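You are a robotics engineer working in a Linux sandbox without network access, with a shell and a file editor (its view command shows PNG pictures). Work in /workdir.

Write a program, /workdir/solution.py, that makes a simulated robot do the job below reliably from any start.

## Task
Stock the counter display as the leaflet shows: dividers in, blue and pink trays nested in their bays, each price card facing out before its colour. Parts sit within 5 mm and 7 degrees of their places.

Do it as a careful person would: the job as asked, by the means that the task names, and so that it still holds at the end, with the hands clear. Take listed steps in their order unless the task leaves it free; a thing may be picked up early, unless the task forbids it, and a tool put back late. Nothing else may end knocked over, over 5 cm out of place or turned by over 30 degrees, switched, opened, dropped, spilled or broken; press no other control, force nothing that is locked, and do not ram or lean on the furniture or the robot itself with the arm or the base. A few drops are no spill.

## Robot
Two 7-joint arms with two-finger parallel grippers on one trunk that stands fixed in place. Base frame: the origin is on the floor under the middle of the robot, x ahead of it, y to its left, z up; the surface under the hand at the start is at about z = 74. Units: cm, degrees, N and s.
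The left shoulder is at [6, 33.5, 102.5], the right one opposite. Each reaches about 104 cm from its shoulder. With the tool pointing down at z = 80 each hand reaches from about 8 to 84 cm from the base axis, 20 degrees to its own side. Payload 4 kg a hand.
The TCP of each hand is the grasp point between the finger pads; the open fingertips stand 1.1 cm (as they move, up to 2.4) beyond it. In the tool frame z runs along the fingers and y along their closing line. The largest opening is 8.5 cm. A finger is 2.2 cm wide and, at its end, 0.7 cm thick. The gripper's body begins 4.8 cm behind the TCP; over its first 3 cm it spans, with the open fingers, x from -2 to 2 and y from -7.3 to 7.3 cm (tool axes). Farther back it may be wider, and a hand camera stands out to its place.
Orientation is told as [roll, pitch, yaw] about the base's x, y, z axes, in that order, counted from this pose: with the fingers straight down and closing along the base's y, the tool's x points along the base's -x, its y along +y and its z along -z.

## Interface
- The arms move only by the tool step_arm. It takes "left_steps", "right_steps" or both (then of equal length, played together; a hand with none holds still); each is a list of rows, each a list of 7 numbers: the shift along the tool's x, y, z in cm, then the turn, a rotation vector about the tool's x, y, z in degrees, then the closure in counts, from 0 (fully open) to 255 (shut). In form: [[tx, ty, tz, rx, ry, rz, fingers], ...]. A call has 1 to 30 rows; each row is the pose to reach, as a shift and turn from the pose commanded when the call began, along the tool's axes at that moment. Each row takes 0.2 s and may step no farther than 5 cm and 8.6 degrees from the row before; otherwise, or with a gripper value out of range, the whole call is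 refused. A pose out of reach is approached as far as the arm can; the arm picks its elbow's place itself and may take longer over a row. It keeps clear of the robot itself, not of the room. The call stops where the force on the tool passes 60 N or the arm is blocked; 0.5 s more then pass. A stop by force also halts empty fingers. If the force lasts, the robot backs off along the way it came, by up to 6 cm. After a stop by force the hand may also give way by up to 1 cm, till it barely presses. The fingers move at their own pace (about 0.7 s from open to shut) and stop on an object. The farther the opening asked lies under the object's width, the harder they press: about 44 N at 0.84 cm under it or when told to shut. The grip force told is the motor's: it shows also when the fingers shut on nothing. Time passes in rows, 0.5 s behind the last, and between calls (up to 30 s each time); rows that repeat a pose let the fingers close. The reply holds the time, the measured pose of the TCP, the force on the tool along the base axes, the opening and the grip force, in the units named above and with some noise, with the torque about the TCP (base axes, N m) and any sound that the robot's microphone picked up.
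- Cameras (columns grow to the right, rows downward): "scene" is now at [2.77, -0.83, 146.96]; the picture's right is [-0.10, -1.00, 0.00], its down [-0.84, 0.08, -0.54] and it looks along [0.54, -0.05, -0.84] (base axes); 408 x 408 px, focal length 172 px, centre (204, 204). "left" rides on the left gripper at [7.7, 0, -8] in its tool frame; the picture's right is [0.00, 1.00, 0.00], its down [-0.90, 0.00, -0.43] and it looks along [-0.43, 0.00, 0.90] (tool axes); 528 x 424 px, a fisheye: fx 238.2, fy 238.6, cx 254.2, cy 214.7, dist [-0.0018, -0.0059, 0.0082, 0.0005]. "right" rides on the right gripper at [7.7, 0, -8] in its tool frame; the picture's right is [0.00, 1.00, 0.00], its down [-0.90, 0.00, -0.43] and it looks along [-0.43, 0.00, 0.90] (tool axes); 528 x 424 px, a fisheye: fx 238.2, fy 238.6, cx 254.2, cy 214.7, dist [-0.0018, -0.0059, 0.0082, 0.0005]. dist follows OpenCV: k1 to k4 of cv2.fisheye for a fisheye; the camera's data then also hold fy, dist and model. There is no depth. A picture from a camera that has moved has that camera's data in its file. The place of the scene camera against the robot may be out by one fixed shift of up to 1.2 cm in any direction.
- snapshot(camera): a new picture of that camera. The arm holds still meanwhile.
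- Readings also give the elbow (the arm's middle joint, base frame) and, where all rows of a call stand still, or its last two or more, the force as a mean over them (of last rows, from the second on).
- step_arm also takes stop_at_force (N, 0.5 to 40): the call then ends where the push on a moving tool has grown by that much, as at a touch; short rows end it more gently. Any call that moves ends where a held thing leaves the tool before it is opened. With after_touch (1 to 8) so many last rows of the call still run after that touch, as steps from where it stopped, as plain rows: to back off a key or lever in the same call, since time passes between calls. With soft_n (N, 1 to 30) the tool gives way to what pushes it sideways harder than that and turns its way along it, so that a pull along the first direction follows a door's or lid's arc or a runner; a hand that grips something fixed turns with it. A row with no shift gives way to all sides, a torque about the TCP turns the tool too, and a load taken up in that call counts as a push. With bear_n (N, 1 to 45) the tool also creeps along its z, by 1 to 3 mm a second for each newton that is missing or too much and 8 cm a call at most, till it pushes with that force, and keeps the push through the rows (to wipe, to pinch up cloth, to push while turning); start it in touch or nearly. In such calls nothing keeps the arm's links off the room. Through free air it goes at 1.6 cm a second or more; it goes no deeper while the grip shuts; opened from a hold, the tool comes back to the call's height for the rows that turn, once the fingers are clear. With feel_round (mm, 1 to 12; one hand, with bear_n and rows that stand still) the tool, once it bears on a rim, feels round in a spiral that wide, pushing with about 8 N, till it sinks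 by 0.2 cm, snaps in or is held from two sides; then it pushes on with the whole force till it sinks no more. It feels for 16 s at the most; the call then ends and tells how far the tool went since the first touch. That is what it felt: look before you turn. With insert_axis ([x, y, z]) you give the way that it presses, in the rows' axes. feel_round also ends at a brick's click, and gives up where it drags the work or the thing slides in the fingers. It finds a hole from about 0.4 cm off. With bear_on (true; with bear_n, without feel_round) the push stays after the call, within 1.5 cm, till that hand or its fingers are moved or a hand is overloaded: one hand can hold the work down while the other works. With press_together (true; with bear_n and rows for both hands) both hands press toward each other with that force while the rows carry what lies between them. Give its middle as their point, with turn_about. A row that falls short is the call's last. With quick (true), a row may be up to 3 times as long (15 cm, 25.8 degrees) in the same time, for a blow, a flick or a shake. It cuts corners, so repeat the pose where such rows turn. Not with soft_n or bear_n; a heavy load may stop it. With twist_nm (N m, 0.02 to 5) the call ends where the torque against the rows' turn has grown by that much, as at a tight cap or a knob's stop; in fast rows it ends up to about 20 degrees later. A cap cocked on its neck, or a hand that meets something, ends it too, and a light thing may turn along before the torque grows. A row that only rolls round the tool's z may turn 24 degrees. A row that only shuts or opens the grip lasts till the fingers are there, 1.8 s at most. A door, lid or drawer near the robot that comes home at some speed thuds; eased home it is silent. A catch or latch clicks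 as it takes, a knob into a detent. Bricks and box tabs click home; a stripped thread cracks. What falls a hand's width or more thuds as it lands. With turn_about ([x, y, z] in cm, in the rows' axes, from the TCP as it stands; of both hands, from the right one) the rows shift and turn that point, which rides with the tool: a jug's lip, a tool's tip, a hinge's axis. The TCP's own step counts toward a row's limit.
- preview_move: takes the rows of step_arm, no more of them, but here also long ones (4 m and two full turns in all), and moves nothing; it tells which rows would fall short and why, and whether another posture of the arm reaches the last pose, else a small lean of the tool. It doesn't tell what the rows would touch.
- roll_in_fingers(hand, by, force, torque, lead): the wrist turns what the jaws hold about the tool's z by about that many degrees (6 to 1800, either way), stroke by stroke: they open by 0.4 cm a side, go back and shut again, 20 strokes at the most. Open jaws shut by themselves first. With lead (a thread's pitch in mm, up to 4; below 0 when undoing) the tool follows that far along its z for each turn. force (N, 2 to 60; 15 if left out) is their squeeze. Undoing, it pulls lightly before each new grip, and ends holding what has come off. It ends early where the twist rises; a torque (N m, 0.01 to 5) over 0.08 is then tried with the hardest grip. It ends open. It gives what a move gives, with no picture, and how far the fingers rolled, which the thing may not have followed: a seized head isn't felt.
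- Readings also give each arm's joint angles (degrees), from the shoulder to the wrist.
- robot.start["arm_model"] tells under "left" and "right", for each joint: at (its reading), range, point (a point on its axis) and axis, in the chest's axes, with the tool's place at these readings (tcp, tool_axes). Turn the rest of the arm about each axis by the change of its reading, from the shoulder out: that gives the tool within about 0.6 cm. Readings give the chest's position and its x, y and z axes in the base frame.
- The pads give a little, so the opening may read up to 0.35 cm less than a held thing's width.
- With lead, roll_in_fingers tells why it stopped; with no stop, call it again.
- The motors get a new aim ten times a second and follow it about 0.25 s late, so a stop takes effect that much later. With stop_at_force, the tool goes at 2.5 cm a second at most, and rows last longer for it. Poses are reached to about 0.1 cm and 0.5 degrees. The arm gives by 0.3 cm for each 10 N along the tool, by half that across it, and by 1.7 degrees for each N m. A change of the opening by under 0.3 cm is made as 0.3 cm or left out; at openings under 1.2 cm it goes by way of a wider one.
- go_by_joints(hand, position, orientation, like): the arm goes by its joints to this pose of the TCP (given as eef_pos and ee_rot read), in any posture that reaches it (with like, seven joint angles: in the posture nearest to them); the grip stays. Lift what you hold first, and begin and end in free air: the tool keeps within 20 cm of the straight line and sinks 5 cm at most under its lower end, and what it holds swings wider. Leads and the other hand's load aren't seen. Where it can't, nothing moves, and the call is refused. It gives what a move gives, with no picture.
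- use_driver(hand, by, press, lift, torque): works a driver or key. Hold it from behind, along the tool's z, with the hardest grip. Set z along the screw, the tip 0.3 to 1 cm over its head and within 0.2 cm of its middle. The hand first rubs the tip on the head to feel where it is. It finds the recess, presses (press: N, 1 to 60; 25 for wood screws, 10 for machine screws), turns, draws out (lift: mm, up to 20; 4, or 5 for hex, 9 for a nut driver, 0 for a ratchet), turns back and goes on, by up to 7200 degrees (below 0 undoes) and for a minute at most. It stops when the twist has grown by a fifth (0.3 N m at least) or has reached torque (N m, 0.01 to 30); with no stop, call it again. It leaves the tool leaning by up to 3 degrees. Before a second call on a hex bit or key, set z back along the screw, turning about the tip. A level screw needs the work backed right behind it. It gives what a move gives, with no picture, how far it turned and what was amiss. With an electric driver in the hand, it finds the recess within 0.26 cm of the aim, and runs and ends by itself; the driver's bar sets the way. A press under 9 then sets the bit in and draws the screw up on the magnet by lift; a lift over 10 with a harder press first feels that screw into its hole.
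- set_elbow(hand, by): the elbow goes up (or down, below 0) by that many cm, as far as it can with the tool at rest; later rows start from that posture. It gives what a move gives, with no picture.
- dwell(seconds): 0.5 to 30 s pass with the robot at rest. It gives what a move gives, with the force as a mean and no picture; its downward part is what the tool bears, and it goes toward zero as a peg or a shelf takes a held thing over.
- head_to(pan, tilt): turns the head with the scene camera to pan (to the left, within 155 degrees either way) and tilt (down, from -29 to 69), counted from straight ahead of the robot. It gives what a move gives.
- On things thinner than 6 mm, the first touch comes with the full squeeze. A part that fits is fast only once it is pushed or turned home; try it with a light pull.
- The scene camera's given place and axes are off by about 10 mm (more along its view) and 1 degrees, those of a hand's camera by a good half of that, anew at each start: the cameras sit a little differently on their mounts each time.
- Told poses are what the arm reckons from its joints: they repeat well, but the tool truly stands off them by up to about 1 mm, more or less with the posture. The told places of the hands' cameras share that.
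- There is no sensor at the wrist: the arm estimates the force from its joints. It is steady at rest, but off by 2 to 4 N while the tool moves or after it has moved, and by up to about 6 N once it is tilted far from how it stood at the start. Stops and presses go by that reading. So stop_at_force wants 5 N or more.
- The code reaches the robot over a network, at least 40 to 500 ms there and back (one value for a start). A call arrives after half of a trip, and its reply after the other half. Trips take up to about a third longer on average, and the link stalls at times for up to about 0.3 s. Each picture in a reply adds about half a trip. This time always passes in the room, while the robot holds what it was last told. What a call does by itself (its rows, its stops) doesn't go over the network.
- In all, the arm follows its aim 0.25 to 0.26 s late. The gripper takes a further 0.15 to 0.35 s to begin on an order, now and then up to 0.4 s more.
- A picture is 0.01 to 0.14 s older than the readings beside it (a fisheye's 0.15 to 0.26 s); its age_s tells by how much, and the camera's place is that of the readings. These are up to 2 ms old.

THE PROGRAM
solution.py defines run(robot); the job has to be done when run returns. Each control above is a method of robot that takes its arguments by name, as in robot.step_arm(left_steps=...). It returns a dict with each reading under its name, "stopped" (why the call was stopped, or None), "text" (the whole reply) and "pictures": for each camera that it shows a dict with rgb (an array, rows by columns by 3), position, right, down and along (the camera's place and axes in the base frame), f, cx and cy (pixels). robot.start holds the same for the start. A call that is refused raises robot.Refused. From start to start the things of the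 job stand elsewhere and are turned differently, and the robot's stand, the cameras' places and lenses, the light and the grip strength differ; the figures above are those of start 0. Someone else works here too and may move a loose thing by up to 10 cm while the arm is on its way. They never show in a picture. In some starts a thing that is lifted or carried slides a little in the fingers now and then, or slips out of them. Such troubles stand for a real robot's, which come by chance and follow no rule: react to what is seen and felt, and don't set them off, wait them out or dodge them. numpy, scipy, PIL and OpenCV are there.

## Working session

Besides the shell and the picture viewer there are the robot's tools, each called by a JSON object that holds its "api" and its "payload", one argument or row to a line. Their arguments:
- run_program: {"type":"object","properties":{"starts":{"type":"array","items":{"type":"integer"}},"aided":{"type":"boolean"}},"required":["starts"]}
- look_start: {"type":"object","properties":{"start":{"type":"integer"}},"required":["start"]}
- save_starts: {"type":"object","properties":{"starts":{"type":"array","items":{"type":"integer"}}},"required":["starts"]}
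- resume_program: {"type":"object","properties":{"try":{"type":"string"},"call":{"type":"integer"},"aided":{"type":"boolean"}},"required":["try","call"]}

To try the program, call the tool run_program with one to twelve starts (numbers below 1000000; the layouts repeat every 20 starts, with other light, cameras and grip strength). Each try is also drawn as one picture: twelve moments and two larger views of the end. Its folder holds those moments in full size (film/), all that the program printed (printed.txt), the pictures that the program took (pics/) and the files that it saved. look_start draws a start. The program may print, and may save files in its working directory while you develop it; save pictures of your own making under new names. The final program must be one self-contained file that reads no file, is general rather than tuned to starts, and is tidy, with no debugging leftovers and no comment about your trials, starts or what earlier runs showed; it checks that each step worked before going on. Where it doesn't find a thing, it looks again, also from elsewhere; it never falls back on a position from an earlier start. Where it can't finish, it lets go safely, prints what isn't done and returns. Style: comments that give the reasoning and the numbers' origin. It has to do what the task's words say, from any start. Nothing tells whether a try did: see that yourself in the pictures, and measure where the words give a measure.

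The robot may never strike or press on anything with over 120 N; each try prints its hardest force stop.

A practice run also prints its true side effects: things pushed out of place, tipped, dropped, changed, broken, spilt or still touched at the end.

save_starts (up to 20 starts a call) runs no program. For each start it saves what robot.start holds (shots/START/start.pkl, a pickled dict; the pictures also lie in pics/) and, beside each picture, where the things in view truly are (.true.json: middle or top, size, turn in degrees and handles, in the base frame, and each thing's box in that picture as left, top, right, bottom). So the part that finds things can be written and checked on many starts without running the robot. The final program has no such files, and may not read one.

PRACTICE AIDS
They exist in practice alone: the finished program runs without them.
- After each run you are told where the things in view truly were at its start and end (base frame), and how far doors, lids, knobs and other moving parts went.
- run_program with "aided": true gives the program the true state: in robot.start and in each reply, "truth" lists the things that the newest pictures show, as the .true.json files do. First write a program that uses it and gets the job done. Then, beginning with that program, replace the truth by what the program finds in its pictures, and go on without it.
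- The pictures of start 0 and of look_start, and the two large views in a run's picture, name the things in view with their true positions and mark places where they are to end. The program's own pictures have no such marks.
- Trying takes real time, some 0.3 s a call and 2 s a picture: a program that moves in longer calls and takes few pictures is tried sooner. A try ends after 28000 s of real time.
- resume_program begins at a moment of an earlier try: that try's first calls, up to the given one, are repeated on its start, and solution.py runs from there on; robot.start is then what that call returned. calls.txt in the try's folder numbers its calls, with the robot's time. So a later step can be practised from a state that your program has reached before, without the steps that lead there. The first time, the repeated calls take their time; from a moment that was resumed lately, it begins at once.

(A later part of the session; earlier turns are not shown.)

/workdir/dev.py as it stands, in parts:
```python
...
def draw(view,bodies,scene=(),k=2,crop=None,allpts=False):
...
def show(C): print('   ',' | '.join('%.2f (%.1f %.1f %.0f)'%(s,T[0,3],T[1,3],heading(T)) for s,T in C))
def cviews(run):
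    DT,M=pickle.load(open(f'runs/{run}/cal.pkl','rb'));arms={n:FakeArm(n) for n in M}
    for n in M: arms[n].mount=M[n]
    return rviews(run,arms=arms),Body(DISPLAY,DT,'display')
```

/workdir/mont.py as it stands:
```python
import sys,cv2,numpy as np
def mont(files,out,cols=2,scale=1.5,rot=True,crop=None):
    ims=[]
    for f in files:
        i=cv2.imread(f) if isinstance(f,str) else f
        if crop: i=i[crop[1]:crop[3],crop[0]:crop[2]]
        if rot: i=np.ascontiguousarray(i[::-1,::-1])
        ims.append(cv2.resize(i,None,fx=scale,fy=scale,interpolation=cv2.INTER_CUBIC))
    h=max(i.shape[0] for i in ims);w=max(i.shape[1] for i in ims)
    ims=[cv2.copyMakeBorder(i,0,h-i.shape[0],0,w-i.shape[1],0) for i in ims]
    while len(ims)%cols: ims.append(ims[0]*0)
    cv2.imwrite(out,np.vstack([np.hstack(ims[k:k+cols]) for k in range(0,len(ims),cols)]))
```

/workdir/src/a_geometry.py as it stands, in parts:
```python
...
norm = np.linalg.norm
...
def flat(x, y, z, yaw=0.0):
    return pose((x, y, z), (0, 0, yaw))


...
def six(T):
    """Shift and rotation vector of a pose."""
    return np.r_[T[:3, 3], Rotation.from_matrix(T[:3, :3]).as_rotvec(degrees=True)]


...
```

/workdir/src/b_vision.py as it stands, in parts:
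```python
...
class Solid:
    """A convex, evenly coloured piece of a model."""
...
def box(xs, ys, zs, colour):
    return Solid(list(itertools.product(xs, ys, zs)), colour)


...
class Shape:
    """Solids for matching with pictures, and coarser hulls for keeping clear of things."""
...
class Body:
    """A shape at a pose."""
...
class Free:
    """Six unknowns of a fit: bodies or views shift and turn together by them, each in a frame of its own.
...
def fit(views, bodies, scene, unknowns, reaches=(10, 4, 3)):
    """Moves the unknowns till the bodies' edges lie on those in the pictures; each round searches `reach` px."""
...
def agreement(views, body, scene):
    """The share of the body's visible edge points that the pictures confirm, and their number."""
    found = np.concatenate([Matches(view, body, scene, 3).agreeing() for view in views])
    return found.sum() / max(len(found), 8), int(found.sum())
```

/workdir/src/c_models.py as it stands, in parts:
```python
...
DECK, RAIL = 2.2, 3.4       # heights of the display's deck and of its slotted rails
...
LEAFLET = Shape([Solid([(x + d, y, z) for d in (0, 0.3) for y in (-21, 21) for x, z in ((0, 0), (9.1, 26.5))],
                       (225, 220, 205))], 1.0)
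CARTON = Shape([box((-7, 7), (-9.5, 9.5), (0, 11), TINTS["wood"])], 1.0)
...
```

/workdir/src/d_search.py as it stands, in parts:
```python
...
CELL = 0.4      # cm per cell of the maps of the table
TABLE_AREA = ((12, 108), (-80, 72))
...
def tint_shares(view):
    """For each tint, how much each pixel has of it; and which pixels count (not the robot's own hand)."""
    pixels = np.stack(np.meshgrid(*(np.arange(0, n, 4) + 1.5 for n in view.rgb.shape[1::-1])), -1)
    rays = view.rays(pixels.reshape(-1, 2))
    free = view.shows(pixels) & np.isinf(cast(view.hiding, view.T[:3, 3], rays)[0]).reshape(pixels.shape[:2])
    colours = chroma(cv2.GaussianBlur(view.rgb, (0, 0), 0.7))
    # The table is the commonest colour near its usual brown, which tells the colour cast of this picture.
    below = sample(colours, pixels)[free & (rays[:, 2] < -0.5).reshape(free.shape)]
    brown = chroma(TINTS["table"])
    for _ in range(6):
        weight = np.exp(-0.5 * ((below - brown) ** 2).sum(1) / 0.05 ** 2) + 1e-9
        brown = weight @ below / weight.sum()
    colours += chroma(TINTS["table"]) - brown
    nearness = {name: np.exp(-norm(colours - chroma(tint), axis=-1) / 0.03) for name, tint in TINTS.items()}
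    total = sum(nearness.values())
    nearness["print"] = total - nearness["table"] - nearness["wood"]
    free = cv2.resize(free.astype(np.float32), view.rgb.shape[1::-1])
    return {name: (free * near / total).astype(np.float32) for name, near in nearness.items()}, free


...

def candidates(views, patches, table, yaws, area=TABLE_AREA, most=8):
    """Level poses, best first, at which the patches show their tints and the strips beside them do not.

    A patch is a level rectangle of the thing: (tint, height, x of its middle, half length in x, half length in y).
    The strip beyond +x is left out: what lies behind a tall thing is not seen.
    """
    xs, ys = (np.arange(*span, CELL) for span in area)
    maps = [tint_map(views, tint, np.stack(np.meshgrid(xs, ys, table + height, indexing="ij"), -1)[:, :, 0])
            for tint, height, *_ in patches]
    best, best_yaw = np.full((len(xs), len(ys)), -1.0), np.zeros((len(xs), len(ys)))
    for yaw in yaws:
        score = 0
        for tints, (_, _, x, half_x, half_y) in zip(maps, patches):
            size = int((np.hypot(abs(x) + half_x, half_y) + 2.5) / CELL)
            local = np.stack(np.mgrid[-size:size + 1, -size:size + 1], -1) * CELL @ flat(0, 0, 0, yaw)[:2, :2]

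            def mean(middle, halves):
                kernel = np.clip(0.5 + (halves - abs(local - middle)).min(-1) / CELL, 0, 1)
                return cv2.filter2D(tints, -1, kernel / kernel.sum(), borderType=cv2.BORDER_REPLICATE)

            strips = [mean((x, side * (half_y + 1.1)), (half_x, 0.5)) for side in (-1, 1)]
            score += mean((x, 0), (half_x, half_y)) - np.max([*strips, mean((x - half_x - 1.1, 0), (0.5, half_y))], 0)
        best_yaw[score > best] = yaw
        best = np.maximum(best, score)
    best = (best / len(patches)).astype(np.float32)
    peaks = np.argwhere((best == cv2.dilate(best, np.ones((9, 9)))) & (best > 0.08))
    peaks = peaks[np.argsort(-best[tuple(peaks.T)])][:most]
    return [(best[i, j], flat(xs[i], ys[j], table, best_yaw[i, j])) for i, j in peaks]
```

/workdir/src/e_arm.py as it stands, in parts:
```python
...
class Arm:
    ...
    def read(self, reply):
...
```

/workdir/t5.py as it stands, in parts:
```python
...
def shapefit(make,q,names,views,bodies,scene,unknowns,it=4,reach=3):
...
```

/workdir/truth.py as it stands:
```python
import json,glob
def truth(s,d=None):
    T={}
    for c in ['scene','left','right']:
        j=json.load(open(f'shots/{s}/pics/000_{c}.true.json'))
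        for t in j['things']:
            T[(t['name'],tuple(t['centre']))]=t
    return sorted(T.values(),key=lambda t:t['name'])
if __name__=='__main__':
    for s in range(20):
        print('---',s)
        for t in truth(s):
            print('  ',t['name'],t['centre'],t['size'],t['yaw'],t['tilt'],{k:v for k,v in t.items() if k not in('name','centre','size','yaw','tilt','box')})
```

```bash
cd /workdir; python3 - <<'EOF'
s=open('src/d_search.py').read()
s=s.replace('''def candidates(views, patches, table, yaws, area=TABLE_AREA, most=8):''','''def candidates(views, patches, table, yaws, area=TABLE_AREA, sides=((1, 0), (0, -1), (0, 1), (-1, 0))):''')
s=s.replace('''    A patch is a level rectangle of the thing: (tint, height, x of its middle, half length in x, half length in y).
    The strip beyond +x is left out: what lies behind a tall thing is not seen.
''','''    A patch is a level rectangle about the thing's origin: (tint, height, half length in x, half length in y).
''')
a=s.index('        for tints, (_, _, x');b=s.index('        best_yaw[score')
s=s[:a]+'''        for tints, (_, _, *halves) in zip(maps, patches):
            size = int((norm(halves) + 2.5) / CELL)
            local = np.stack(np.mgrid[-size:size + 1, -size:size + 1], -1) * CELL @ flat(0, 0, 0, yaw)[:2, :2]

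            def mean(middle, extent):
                kernel = np.clip(0.5 + (extent - abs(local - middle)).min(-1) / CELL, 0, 1)
                return cv2.filter2D(tints, -1, kernel / kernel.sum(), borderType=cv2.BORDER_REPLICATE)

            strips = [mean(np.multiply(side, np.add(halves, 1.1)), np.where(side, 0.5, halves)) for side in sides]
            score += mean(0, np.array(halves)) - 0.5 * (np.max(strips, 0) + np.mean(strips, 0))
'''+s[b:]
s=s.replace("[:most]","").replace('nearness["print"] = total - nearness["table"] - nearness["wood"]','nearness["any"] = total - nearness["table"]')
open('src/d_search.py','w').write(s)
EOF
cat > t13.py <<'EOF'
from dev import *
A=[]
for s in(0,13,19,7,9):
    V,d=cviews(f'008_start{s}');z=d.T[2,3]
    print(s,[(t['name'][:7],t['centre'][:2],t['yaw']) for t in truth(s) if t['name'][:5] in('shelf','leafl','price')])
    show(candidates(V,[("grey",4.7,9,.3),("grey",.2,7.5,.9)],z,yaws=range(0,180,3))[:5])
    show(candidates(V,[("wood",2,3.8,3.8)],z,yaws=range(-45,45,6))[:3])
    back=((d.T[0,3]+12,108),TABLE_AREA[1])
    C=candidates(V,[("any",0.3,7,9.5),("wood",11,7,9.5)],z,range(-20,21,4),back,((0,1),(-1,0)))[:3];show(C)
    L=candidates(V,[("any",0.3,4,21)],z,range(-20,21,2),back,((0,1),(0,-1),(-1,0)))[:3];show(L)
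    show(candidates(V[:8],[("grey",DECK,9.8,14.5)],z,yaws=range(-88,89,4))[:3])
    if s in(13,19):
        b=[Body(CARTON,C[0][1]),Body(LEAFLET,L[0][1]@flat(-4,0,0))]
        A+=[draw(V[k],b,[d],1.25)[::(1 if k==6 else -1),::(1 if k==6 else -1)] for k in(5,6,1)]
mont(A,'v/a.png',3,1,rot=False)
EOF
python3 t13.py
```

```text
0 [('price c', [82.5, -46.9], -88.0), ('price c', [77.5, -47.0], -88.0), ('shelf d', [39.9, -13.1], -90.0), ('shelf d', [44.5, -5.4], -89.0), ('shelf d', [48.9, -2.7], -85.0)]
    0.61 (40.0 -12.8 90) | 0.58 (48.8 -2.8 96) | 0.57 (44.4 -5.6 90) | 0.25 (94.0 -62.0 90) | 0.22 (89.2 16.8 42)
    0.30 (78.8 -46.4 -3) | 0.27 (95.2 -50.4 33) | 0.21 (102.0 -53.2 3)
    0.51 (95.3 -57.2 -4) | 0.32 (93.7 12.8 0) | 0.20 (90.5 0.8 20)
    0.67 (90.5 0.4 0) | 0.29 (106.1 -57.6 2) | 0.28 (86.9 71.6 20)
    0.62 (63.2 -6.8 0) | 0.29 (94.0 6.8 4) | 0.28 (94.0 -6.8 -4)
13 [('price c', [67.1, -41.4], -105.0), ('price c', [62.3, -40.1], -105.0), ('shelf d', [29.7, -1.5], -85.0), ('shelf d', [37.8, -1.9], -104.0), ('shelf d', [70.0, 2.4], 72.0)]
    0.64 (29.6 -1.6 96) | 0.63 (38.0 -1.6 75) | 0.35 (70.0 2.8 72) | 0.28 (80.8 -55.6 93) | 0.25 (82.4 14.4 33)
    0.25 (64.0 -40.0 -21) | 0.23 (90.4 -47.6 -3) | 0.17 (84.4 -46.0 27)
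    0.64 (85.8 -49.6 4) | 0.41 (83.4 8.0 0) | 0.32 (79.0 10.0 -16)
    0.86 (80.6 -3.6 2) | 0.41 (79.8 2.0 -14) | 0.34 (87.4 -64.4 14)
    0.77 (52.8 -2.0 0) | 0.33 (84.0 4.0 0) | 0.26 (56.8 2.4 84)
19 [('leaflet', [74.7, -4.4], -82.0), ('price c', [53.4, -53.3], -77.0), ('price c', [48.5, -54.5], -77.0), ('shelf d', [23.2, -21.1], 91.0), ('shelf d', [27.6, -8.2], -85.0), ('shelf d', [33.7, -8.9], -80.0)]
    0.63 (34.0 -9.2 99) | 0.57 (27.6 -8.0 96) | 0.43 (23.2 -21.2 90) | 0.26 (72.8 -22.4 159) | 0.24 (67.6 11.6 45)
    0.36 (50.8 -53.2 9) | 0.21 (79.6 -56.0 21) | 0.19 (85.2 -57.2 -21)
    0.60 (81.7 -60.0 0) | 0.42 (70.9 6.4 8) | 0.21 (96.9 22.8 20)
    0.83 (69.3 -5.2 8) | 0.40 (78.9 -74.8 -8) | 0.33 (68.9 -13.6 20)
    0.77 (48.0 -12.0 0) | 0.34 (72.4 2.8 0) | 0.25 (80.0 -7.2 36)
7 [('leaflet', [79.5, -26.5], -89.0), ('price c', [62.0, -56.1], -77.0), ('price c', [57.1, -57.2], -77.0), ('shelf d', [22.2, -2.4], 75.0), ('shelf d', [28.7, -14.9], -89.0), ('shelf d', [34.2, -20.8], -92.0)]
    0.58 (34.4 -21.2 87) | 0.54 (28.8 -14.8 90) | 0.41 (22.0 -3.6 75) | 0.25 (74.4 -8.4 54) | 0.23 (74.4 -45.6 126)
    0.39 (59.2 -55.6 15) | 0.30 (79.6 -61.6 15) | 0.12 (84.8 -69.6 -3)
    0.50 (81.6 -63.6 0) | 0.38 (76.8 -14.8 4) | 0.19 (96.8 24.0 20)
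    0.60 (74.0 -27.2 -2) | 0.43 (72.4 -32.8 16) | 0.41 (78.0 -79.6 -10)
    0.75 (48.0 -17.2 0) | 0.32 (79.2 -19.6 4) | 0.28 (92.0 61.2 84)
9 [('price c', [63.7, -47.4], -119.0), ('price c', [59.4, -44.9], -119.0), ('shelf d', [38.9, -15.4], -93.0), ('shelf d', [44.7, -6.1], -93.0), ('shelf d', [49.0, -6.9], -92.0)]
    0.63 (38.8 -15.2 87) | 0.60 (49.2 -6.8 87) | 0.58 (44.8 -6.0 87) | 0.28 (94.4 -62.4 90) | 0.23 (90.0 12.8 27)
    0.28 (61.2 -45.2 -33) | 0.24 (99.2 -51.6 15) | 0.24 (95.6 -50.4 39)
    0.44 (95.0 -53.6 4) | 0.43 (96.2 -58.0 -8) | 0.35 (92.2 6.8 0)
    0.68 (89.4 -5.2 0) | 0.32 (94.2 -54.0 0) | 0.31 (83.8 40.8 20)
    0.66 (63.2 -7.2 0) | 0.33 (93.2 1.6 0) | 0.25 (66.8 -12.0 88)
```

View /workdir/v/a.png

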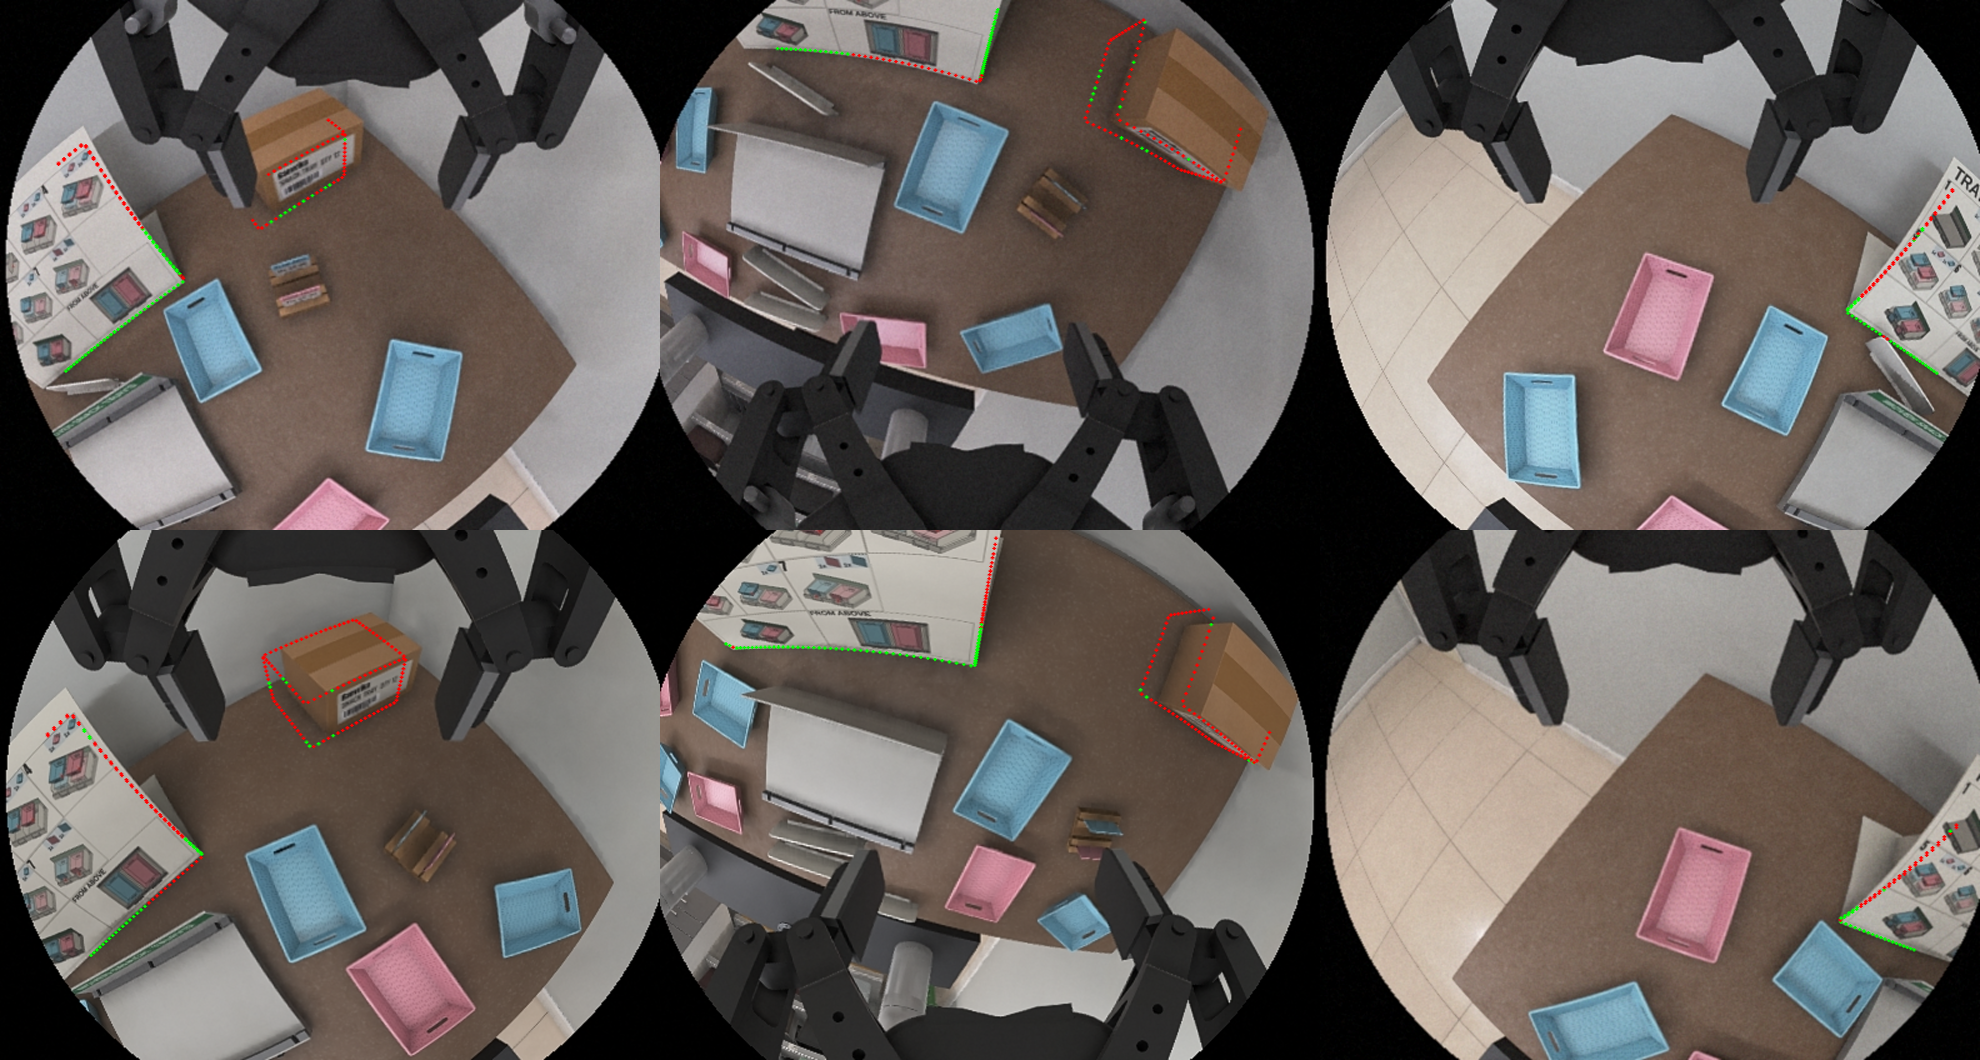

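```bash
cd /workdir; cat > t14.py <<'EOF'
from dev import *
from t5 import shapefit
def leaf(q): return Shape([Solid([(x+d,y,z) for d in(0,.3) for y in(-q['w'],q['w']) for x,z in((0,0),(q['x1'],q['h']))],(225,220,205))],1.0)
def cart(q): return Shape([box((-q['x'],q['x']),(-q['y'],q['y']),(0,q['h']),(160,118,82))],1.0)
A=[]
for s,L,C in((13,flat(76.6,-3.6,74,2),flat(85.8,-54,74,4)),(19,flat(65.3,-5.8,74,8),flat(81.7,-64,74,0))):
    V,d=cviews(f'008_start{s}')
    b=Body(LEAFLET,L);c=Body(CARTON,C)
    ql=dict(w=21,x1=5.5,h=26.5);U=[Free([1,1,.01,.01,.01,2],[b])]
    shapefit(leaf,ql,list(ql),V,[b],[d],U,6,10);shapefit(leaf,ql,list(ql),V,[b],[d],U,8,4);print(six(b.T),agreement(V,b,[d]))
    qc=dict(x=7,y=9.5,h=11.5);U=[Free([2,2,.01,.01,.01,5],[c])]
    shapefit(cart,qc,list(qc),V,[c],[d,b],U,10,10);shapefit(cart,qc,list(qc),V,[c],[d,b],U,10,4);print(six(c.T),agreement(V,c,[d,b]))
    A+=[draw(V[k],[b,c],[d],1.25)[::(1 if k==6 else -1),::(1 if k==6 else -1)] for k in(5,6,12)]
mont(A,'v/a.png',3,1,rot=False)
EOF
python3 t14.py
```

```text
{'w': (21.243, 0.029), 'x1': (5.556, 0.099), 'h': (26.488, 0.1)} med 0.8712487857390189 0.9076479076479076
{'w': (21.091, 0.028), 'x1': (5.601, 0.098), 'h': (26.48, 0.1)} med 0.5697730647777707 0.809052333804809
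[76.775 -3.658 74.002  0.     0.     1.533] (np.float64(0.6124469589816125), 433)
{'x': (7.143, 0.094), 'y': (9.531, 0.099), 'h': (11.575, 0.097)} med 1.8478143979834227 0.4666666666666667
{'x': (7.176, 0.076), 'y': (9.537, 0.098), 'h': (11.612, 0.092)} med 1.1705702141836936 0.4935064935064935
[ 85.47  -52.755  74.     -0.      0.      7.505] (np.float64(0.2922077922077922), 90)
{'w': (21.109, 0.023), 'x1': (5.165, 0.034), 'h': (26.486, 0.072)} med 0.6932531740456722 0.865533230293663
{'w': (21.094, 0.022), 'x1': (5.185, 0.033), 'h': (26.647, 0.067)} med 0.5939172808775268 0.7818740399385561
[65.62  -5.938 74.002  0.001  0.     8.436] (np.float64(0.5690184049079755), 371)
{'x': (7.072, 0.092), 'y': (9.516, 0.099), 'h': (11.483, 0.093)} med 1.0908473498229094 0.3884297520661157
{'x': (7.038, 0.088), 'y': (9.446, 0.093), 'h': (11.442, 0.093)} med 1.013574451844985 0.3574144486692015
[ 80.891 -63.126  74.     -0.     -0.      2.807] (np.float64(0.24334600760456274), 64)
```

View /workdir/v/a.png

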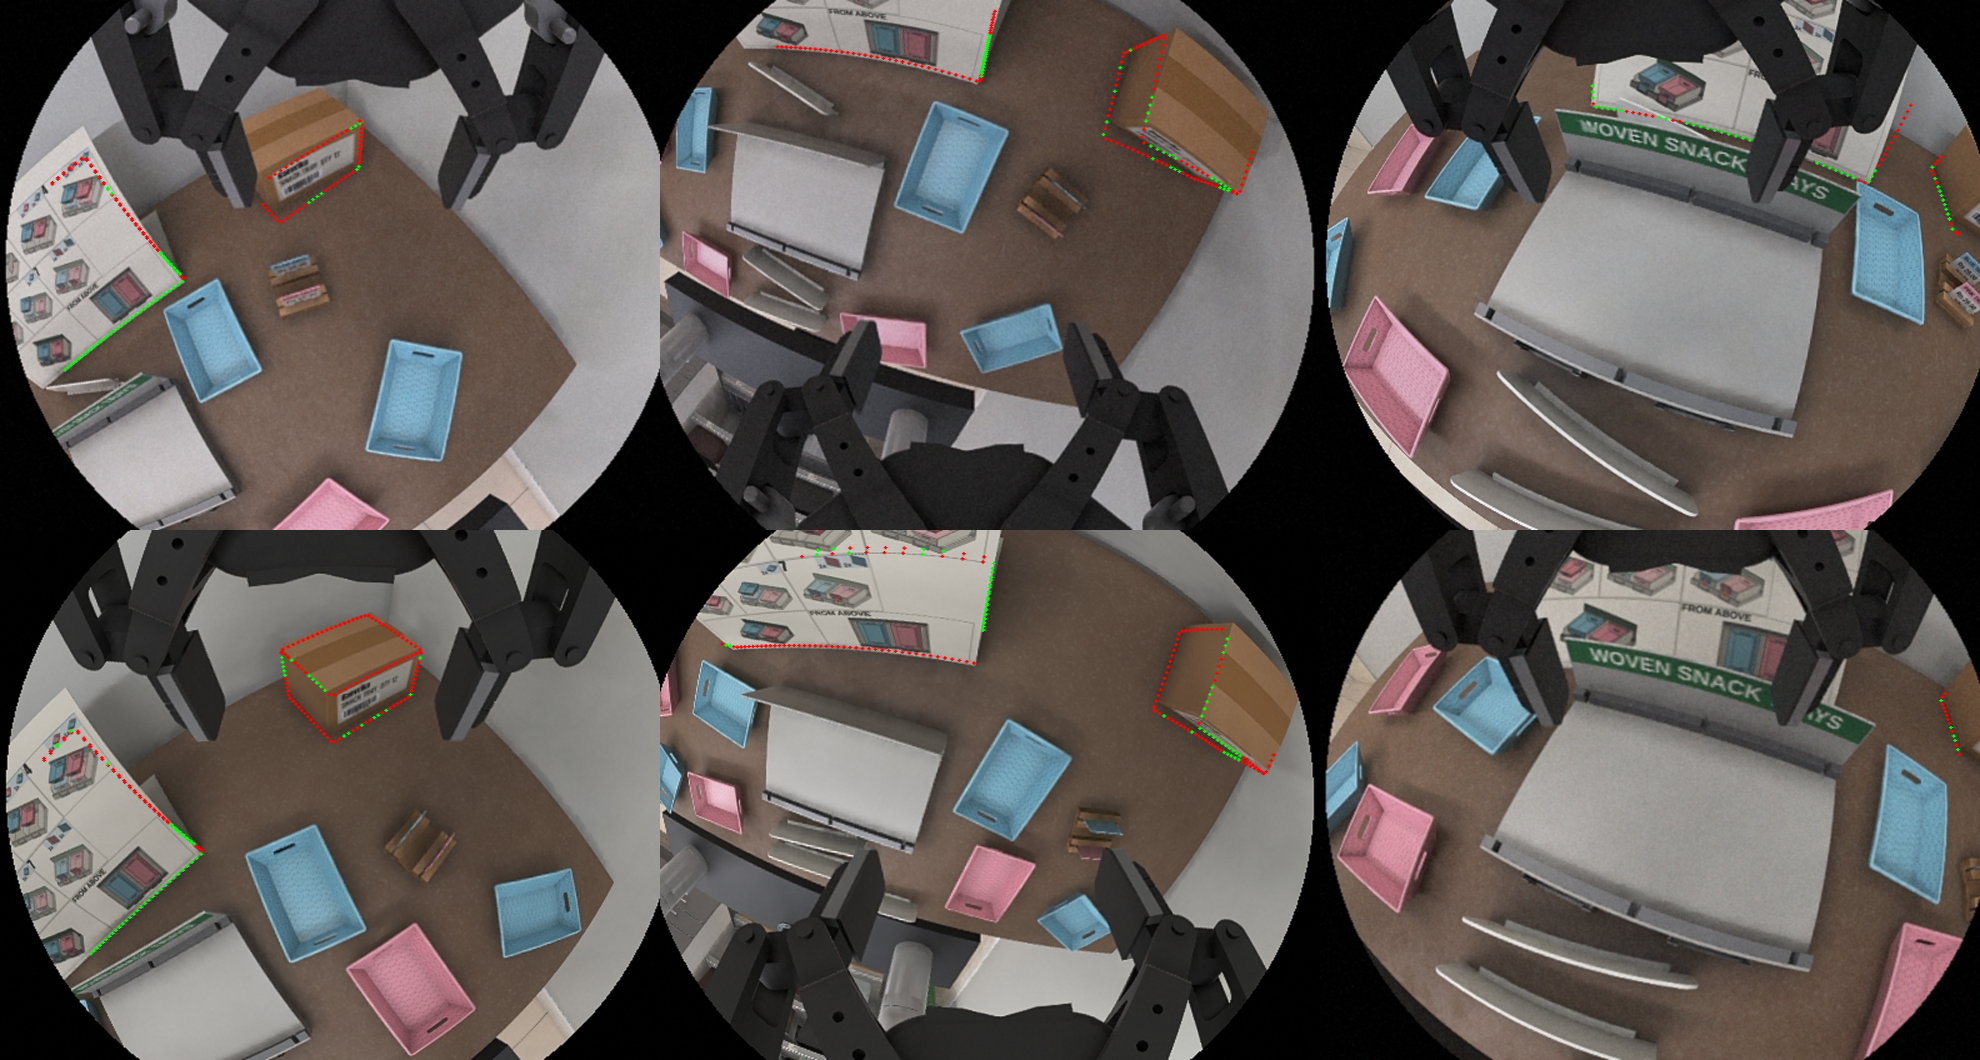

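```bash
cd /workdir; cat > t14.py <<'EOF'
from dev import *
from t5 import shapefit
def leaf(q): return Shape([Solid([(x+d,y,z) for d in(0,.3) for y in(-q['w'],q['w']) for x,z in((0,0),(q['x1'],q['h']))],(190,186,175))],1.0)
def cart(q): return Shape([box((-q['x'],q['x']),(-q['y'],q['y']),(0,q['h']),(160,118,82))],1.0)
A=[]
for s,L,C in((13,flat(76.6,-3.6,74,2),flat(86.5,-54,74,4)),(19,flat(65.3,-5.8,74,8),flat(81.7,-64,74,0))):
    V,d=cviews(f'008_start{s}')
    R=[]
    for x1 in(11,12.5,14,15.5,17,18.5):
        b=Body(leaf(dict(w=21,x1=x1,h=26.4)),L);fit(V,[b],[d],[Free([1,1,.01,.01,.01,2],[b])],(6,3));R.append((agreement(V,b,[d])[0],x1,b));print(x1,R[-1][0],six(b.T))
    b=max(R,key=lambda r:r[0])[2]
    R=[]
    for x,y,h in itertools.product((6,7),(9,10),(11,12,13)):
        c=Body(cart(dict(x=x,y=y,h=h)),C);fit(V[4:8],[c],[d],[Free([2,2,.01,.01,.01,5],[c])],(12,6,3));R.append((agreement(V[4:8],c,[d])[0],(x,y,h),c))
    R.sort(key=lambda r:-r[0]);print([(round(r[0],2),r[1]) for r in R[:4]]);c=R[0][2];print(six(c.T))
    A+=[draw(V[k],[b,c],[d],1.25)[::(1 if k==6 else -1),::(1 if k==6 else -1)] for k in(5,6)]
mont(A,'v/a.png',4,.75,rot=False)
EOF
python3 t14.py
```

```text
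11 0.6864161849710982 [76.775 -3.593 74.002  0.     0.     1.519]
12.5 0.7247437774524158 [76.767 -3.569 74.003  0.    -0.     1.537]
14 0.7321688500727802 [76.752 -3.533 74.004  0.001 -0.     1.583]
15.5 0.6506550218340611 [76.749 -3.441 74.003 -0.    -0.     1.626]
17 0.6035242290748899 [76.762 -3.433 74.002  0.    -0.     1.571]
18.5 0.5877192982456141 [76.765 -3.406 74.002  0.    -0.     1.564]
[(np.float64(0.33), (7, 10, 12)), (np.float64(0.29), (6, 9, 11)), (np.float64(0.29), (6, 10, 11)), (np.float64(0.28), (7, 9, 13))]
[ 86.036 -53.401  74.      0.     -0.      1.095]
11 0.6115214180206795 [65.594 -5.818 74.002  0.     0.     8.349]
12.5 0.6461769115442278 [65.587 -5.805 74.002  0.001  0.     8.32 ]
14 0.7023809523809523 [65.571 -5.769 74.004 -0.    -0.     8.305]
15.5 0.5729166666666666 [65.318 -5.917 74.002  0.    -0.     9.327]
17 0.47767857142857145 [65.579 -5.745 74.002 -0.     0.     8.33 ]
18.5 0.46607669616519176 [65.58  -5.734 74.002 -0.    -0.     8.352]
[(np.float64(0.24), (7, 10, 13)), (np.float64(0.24), (7, 9, 13)), (np.float64(0.24), (6, 9, 13)), (np.float64(0.23), (6, 10, 13))]
[ 80.463 -62.975  74.      0.      0.      1.334]
```

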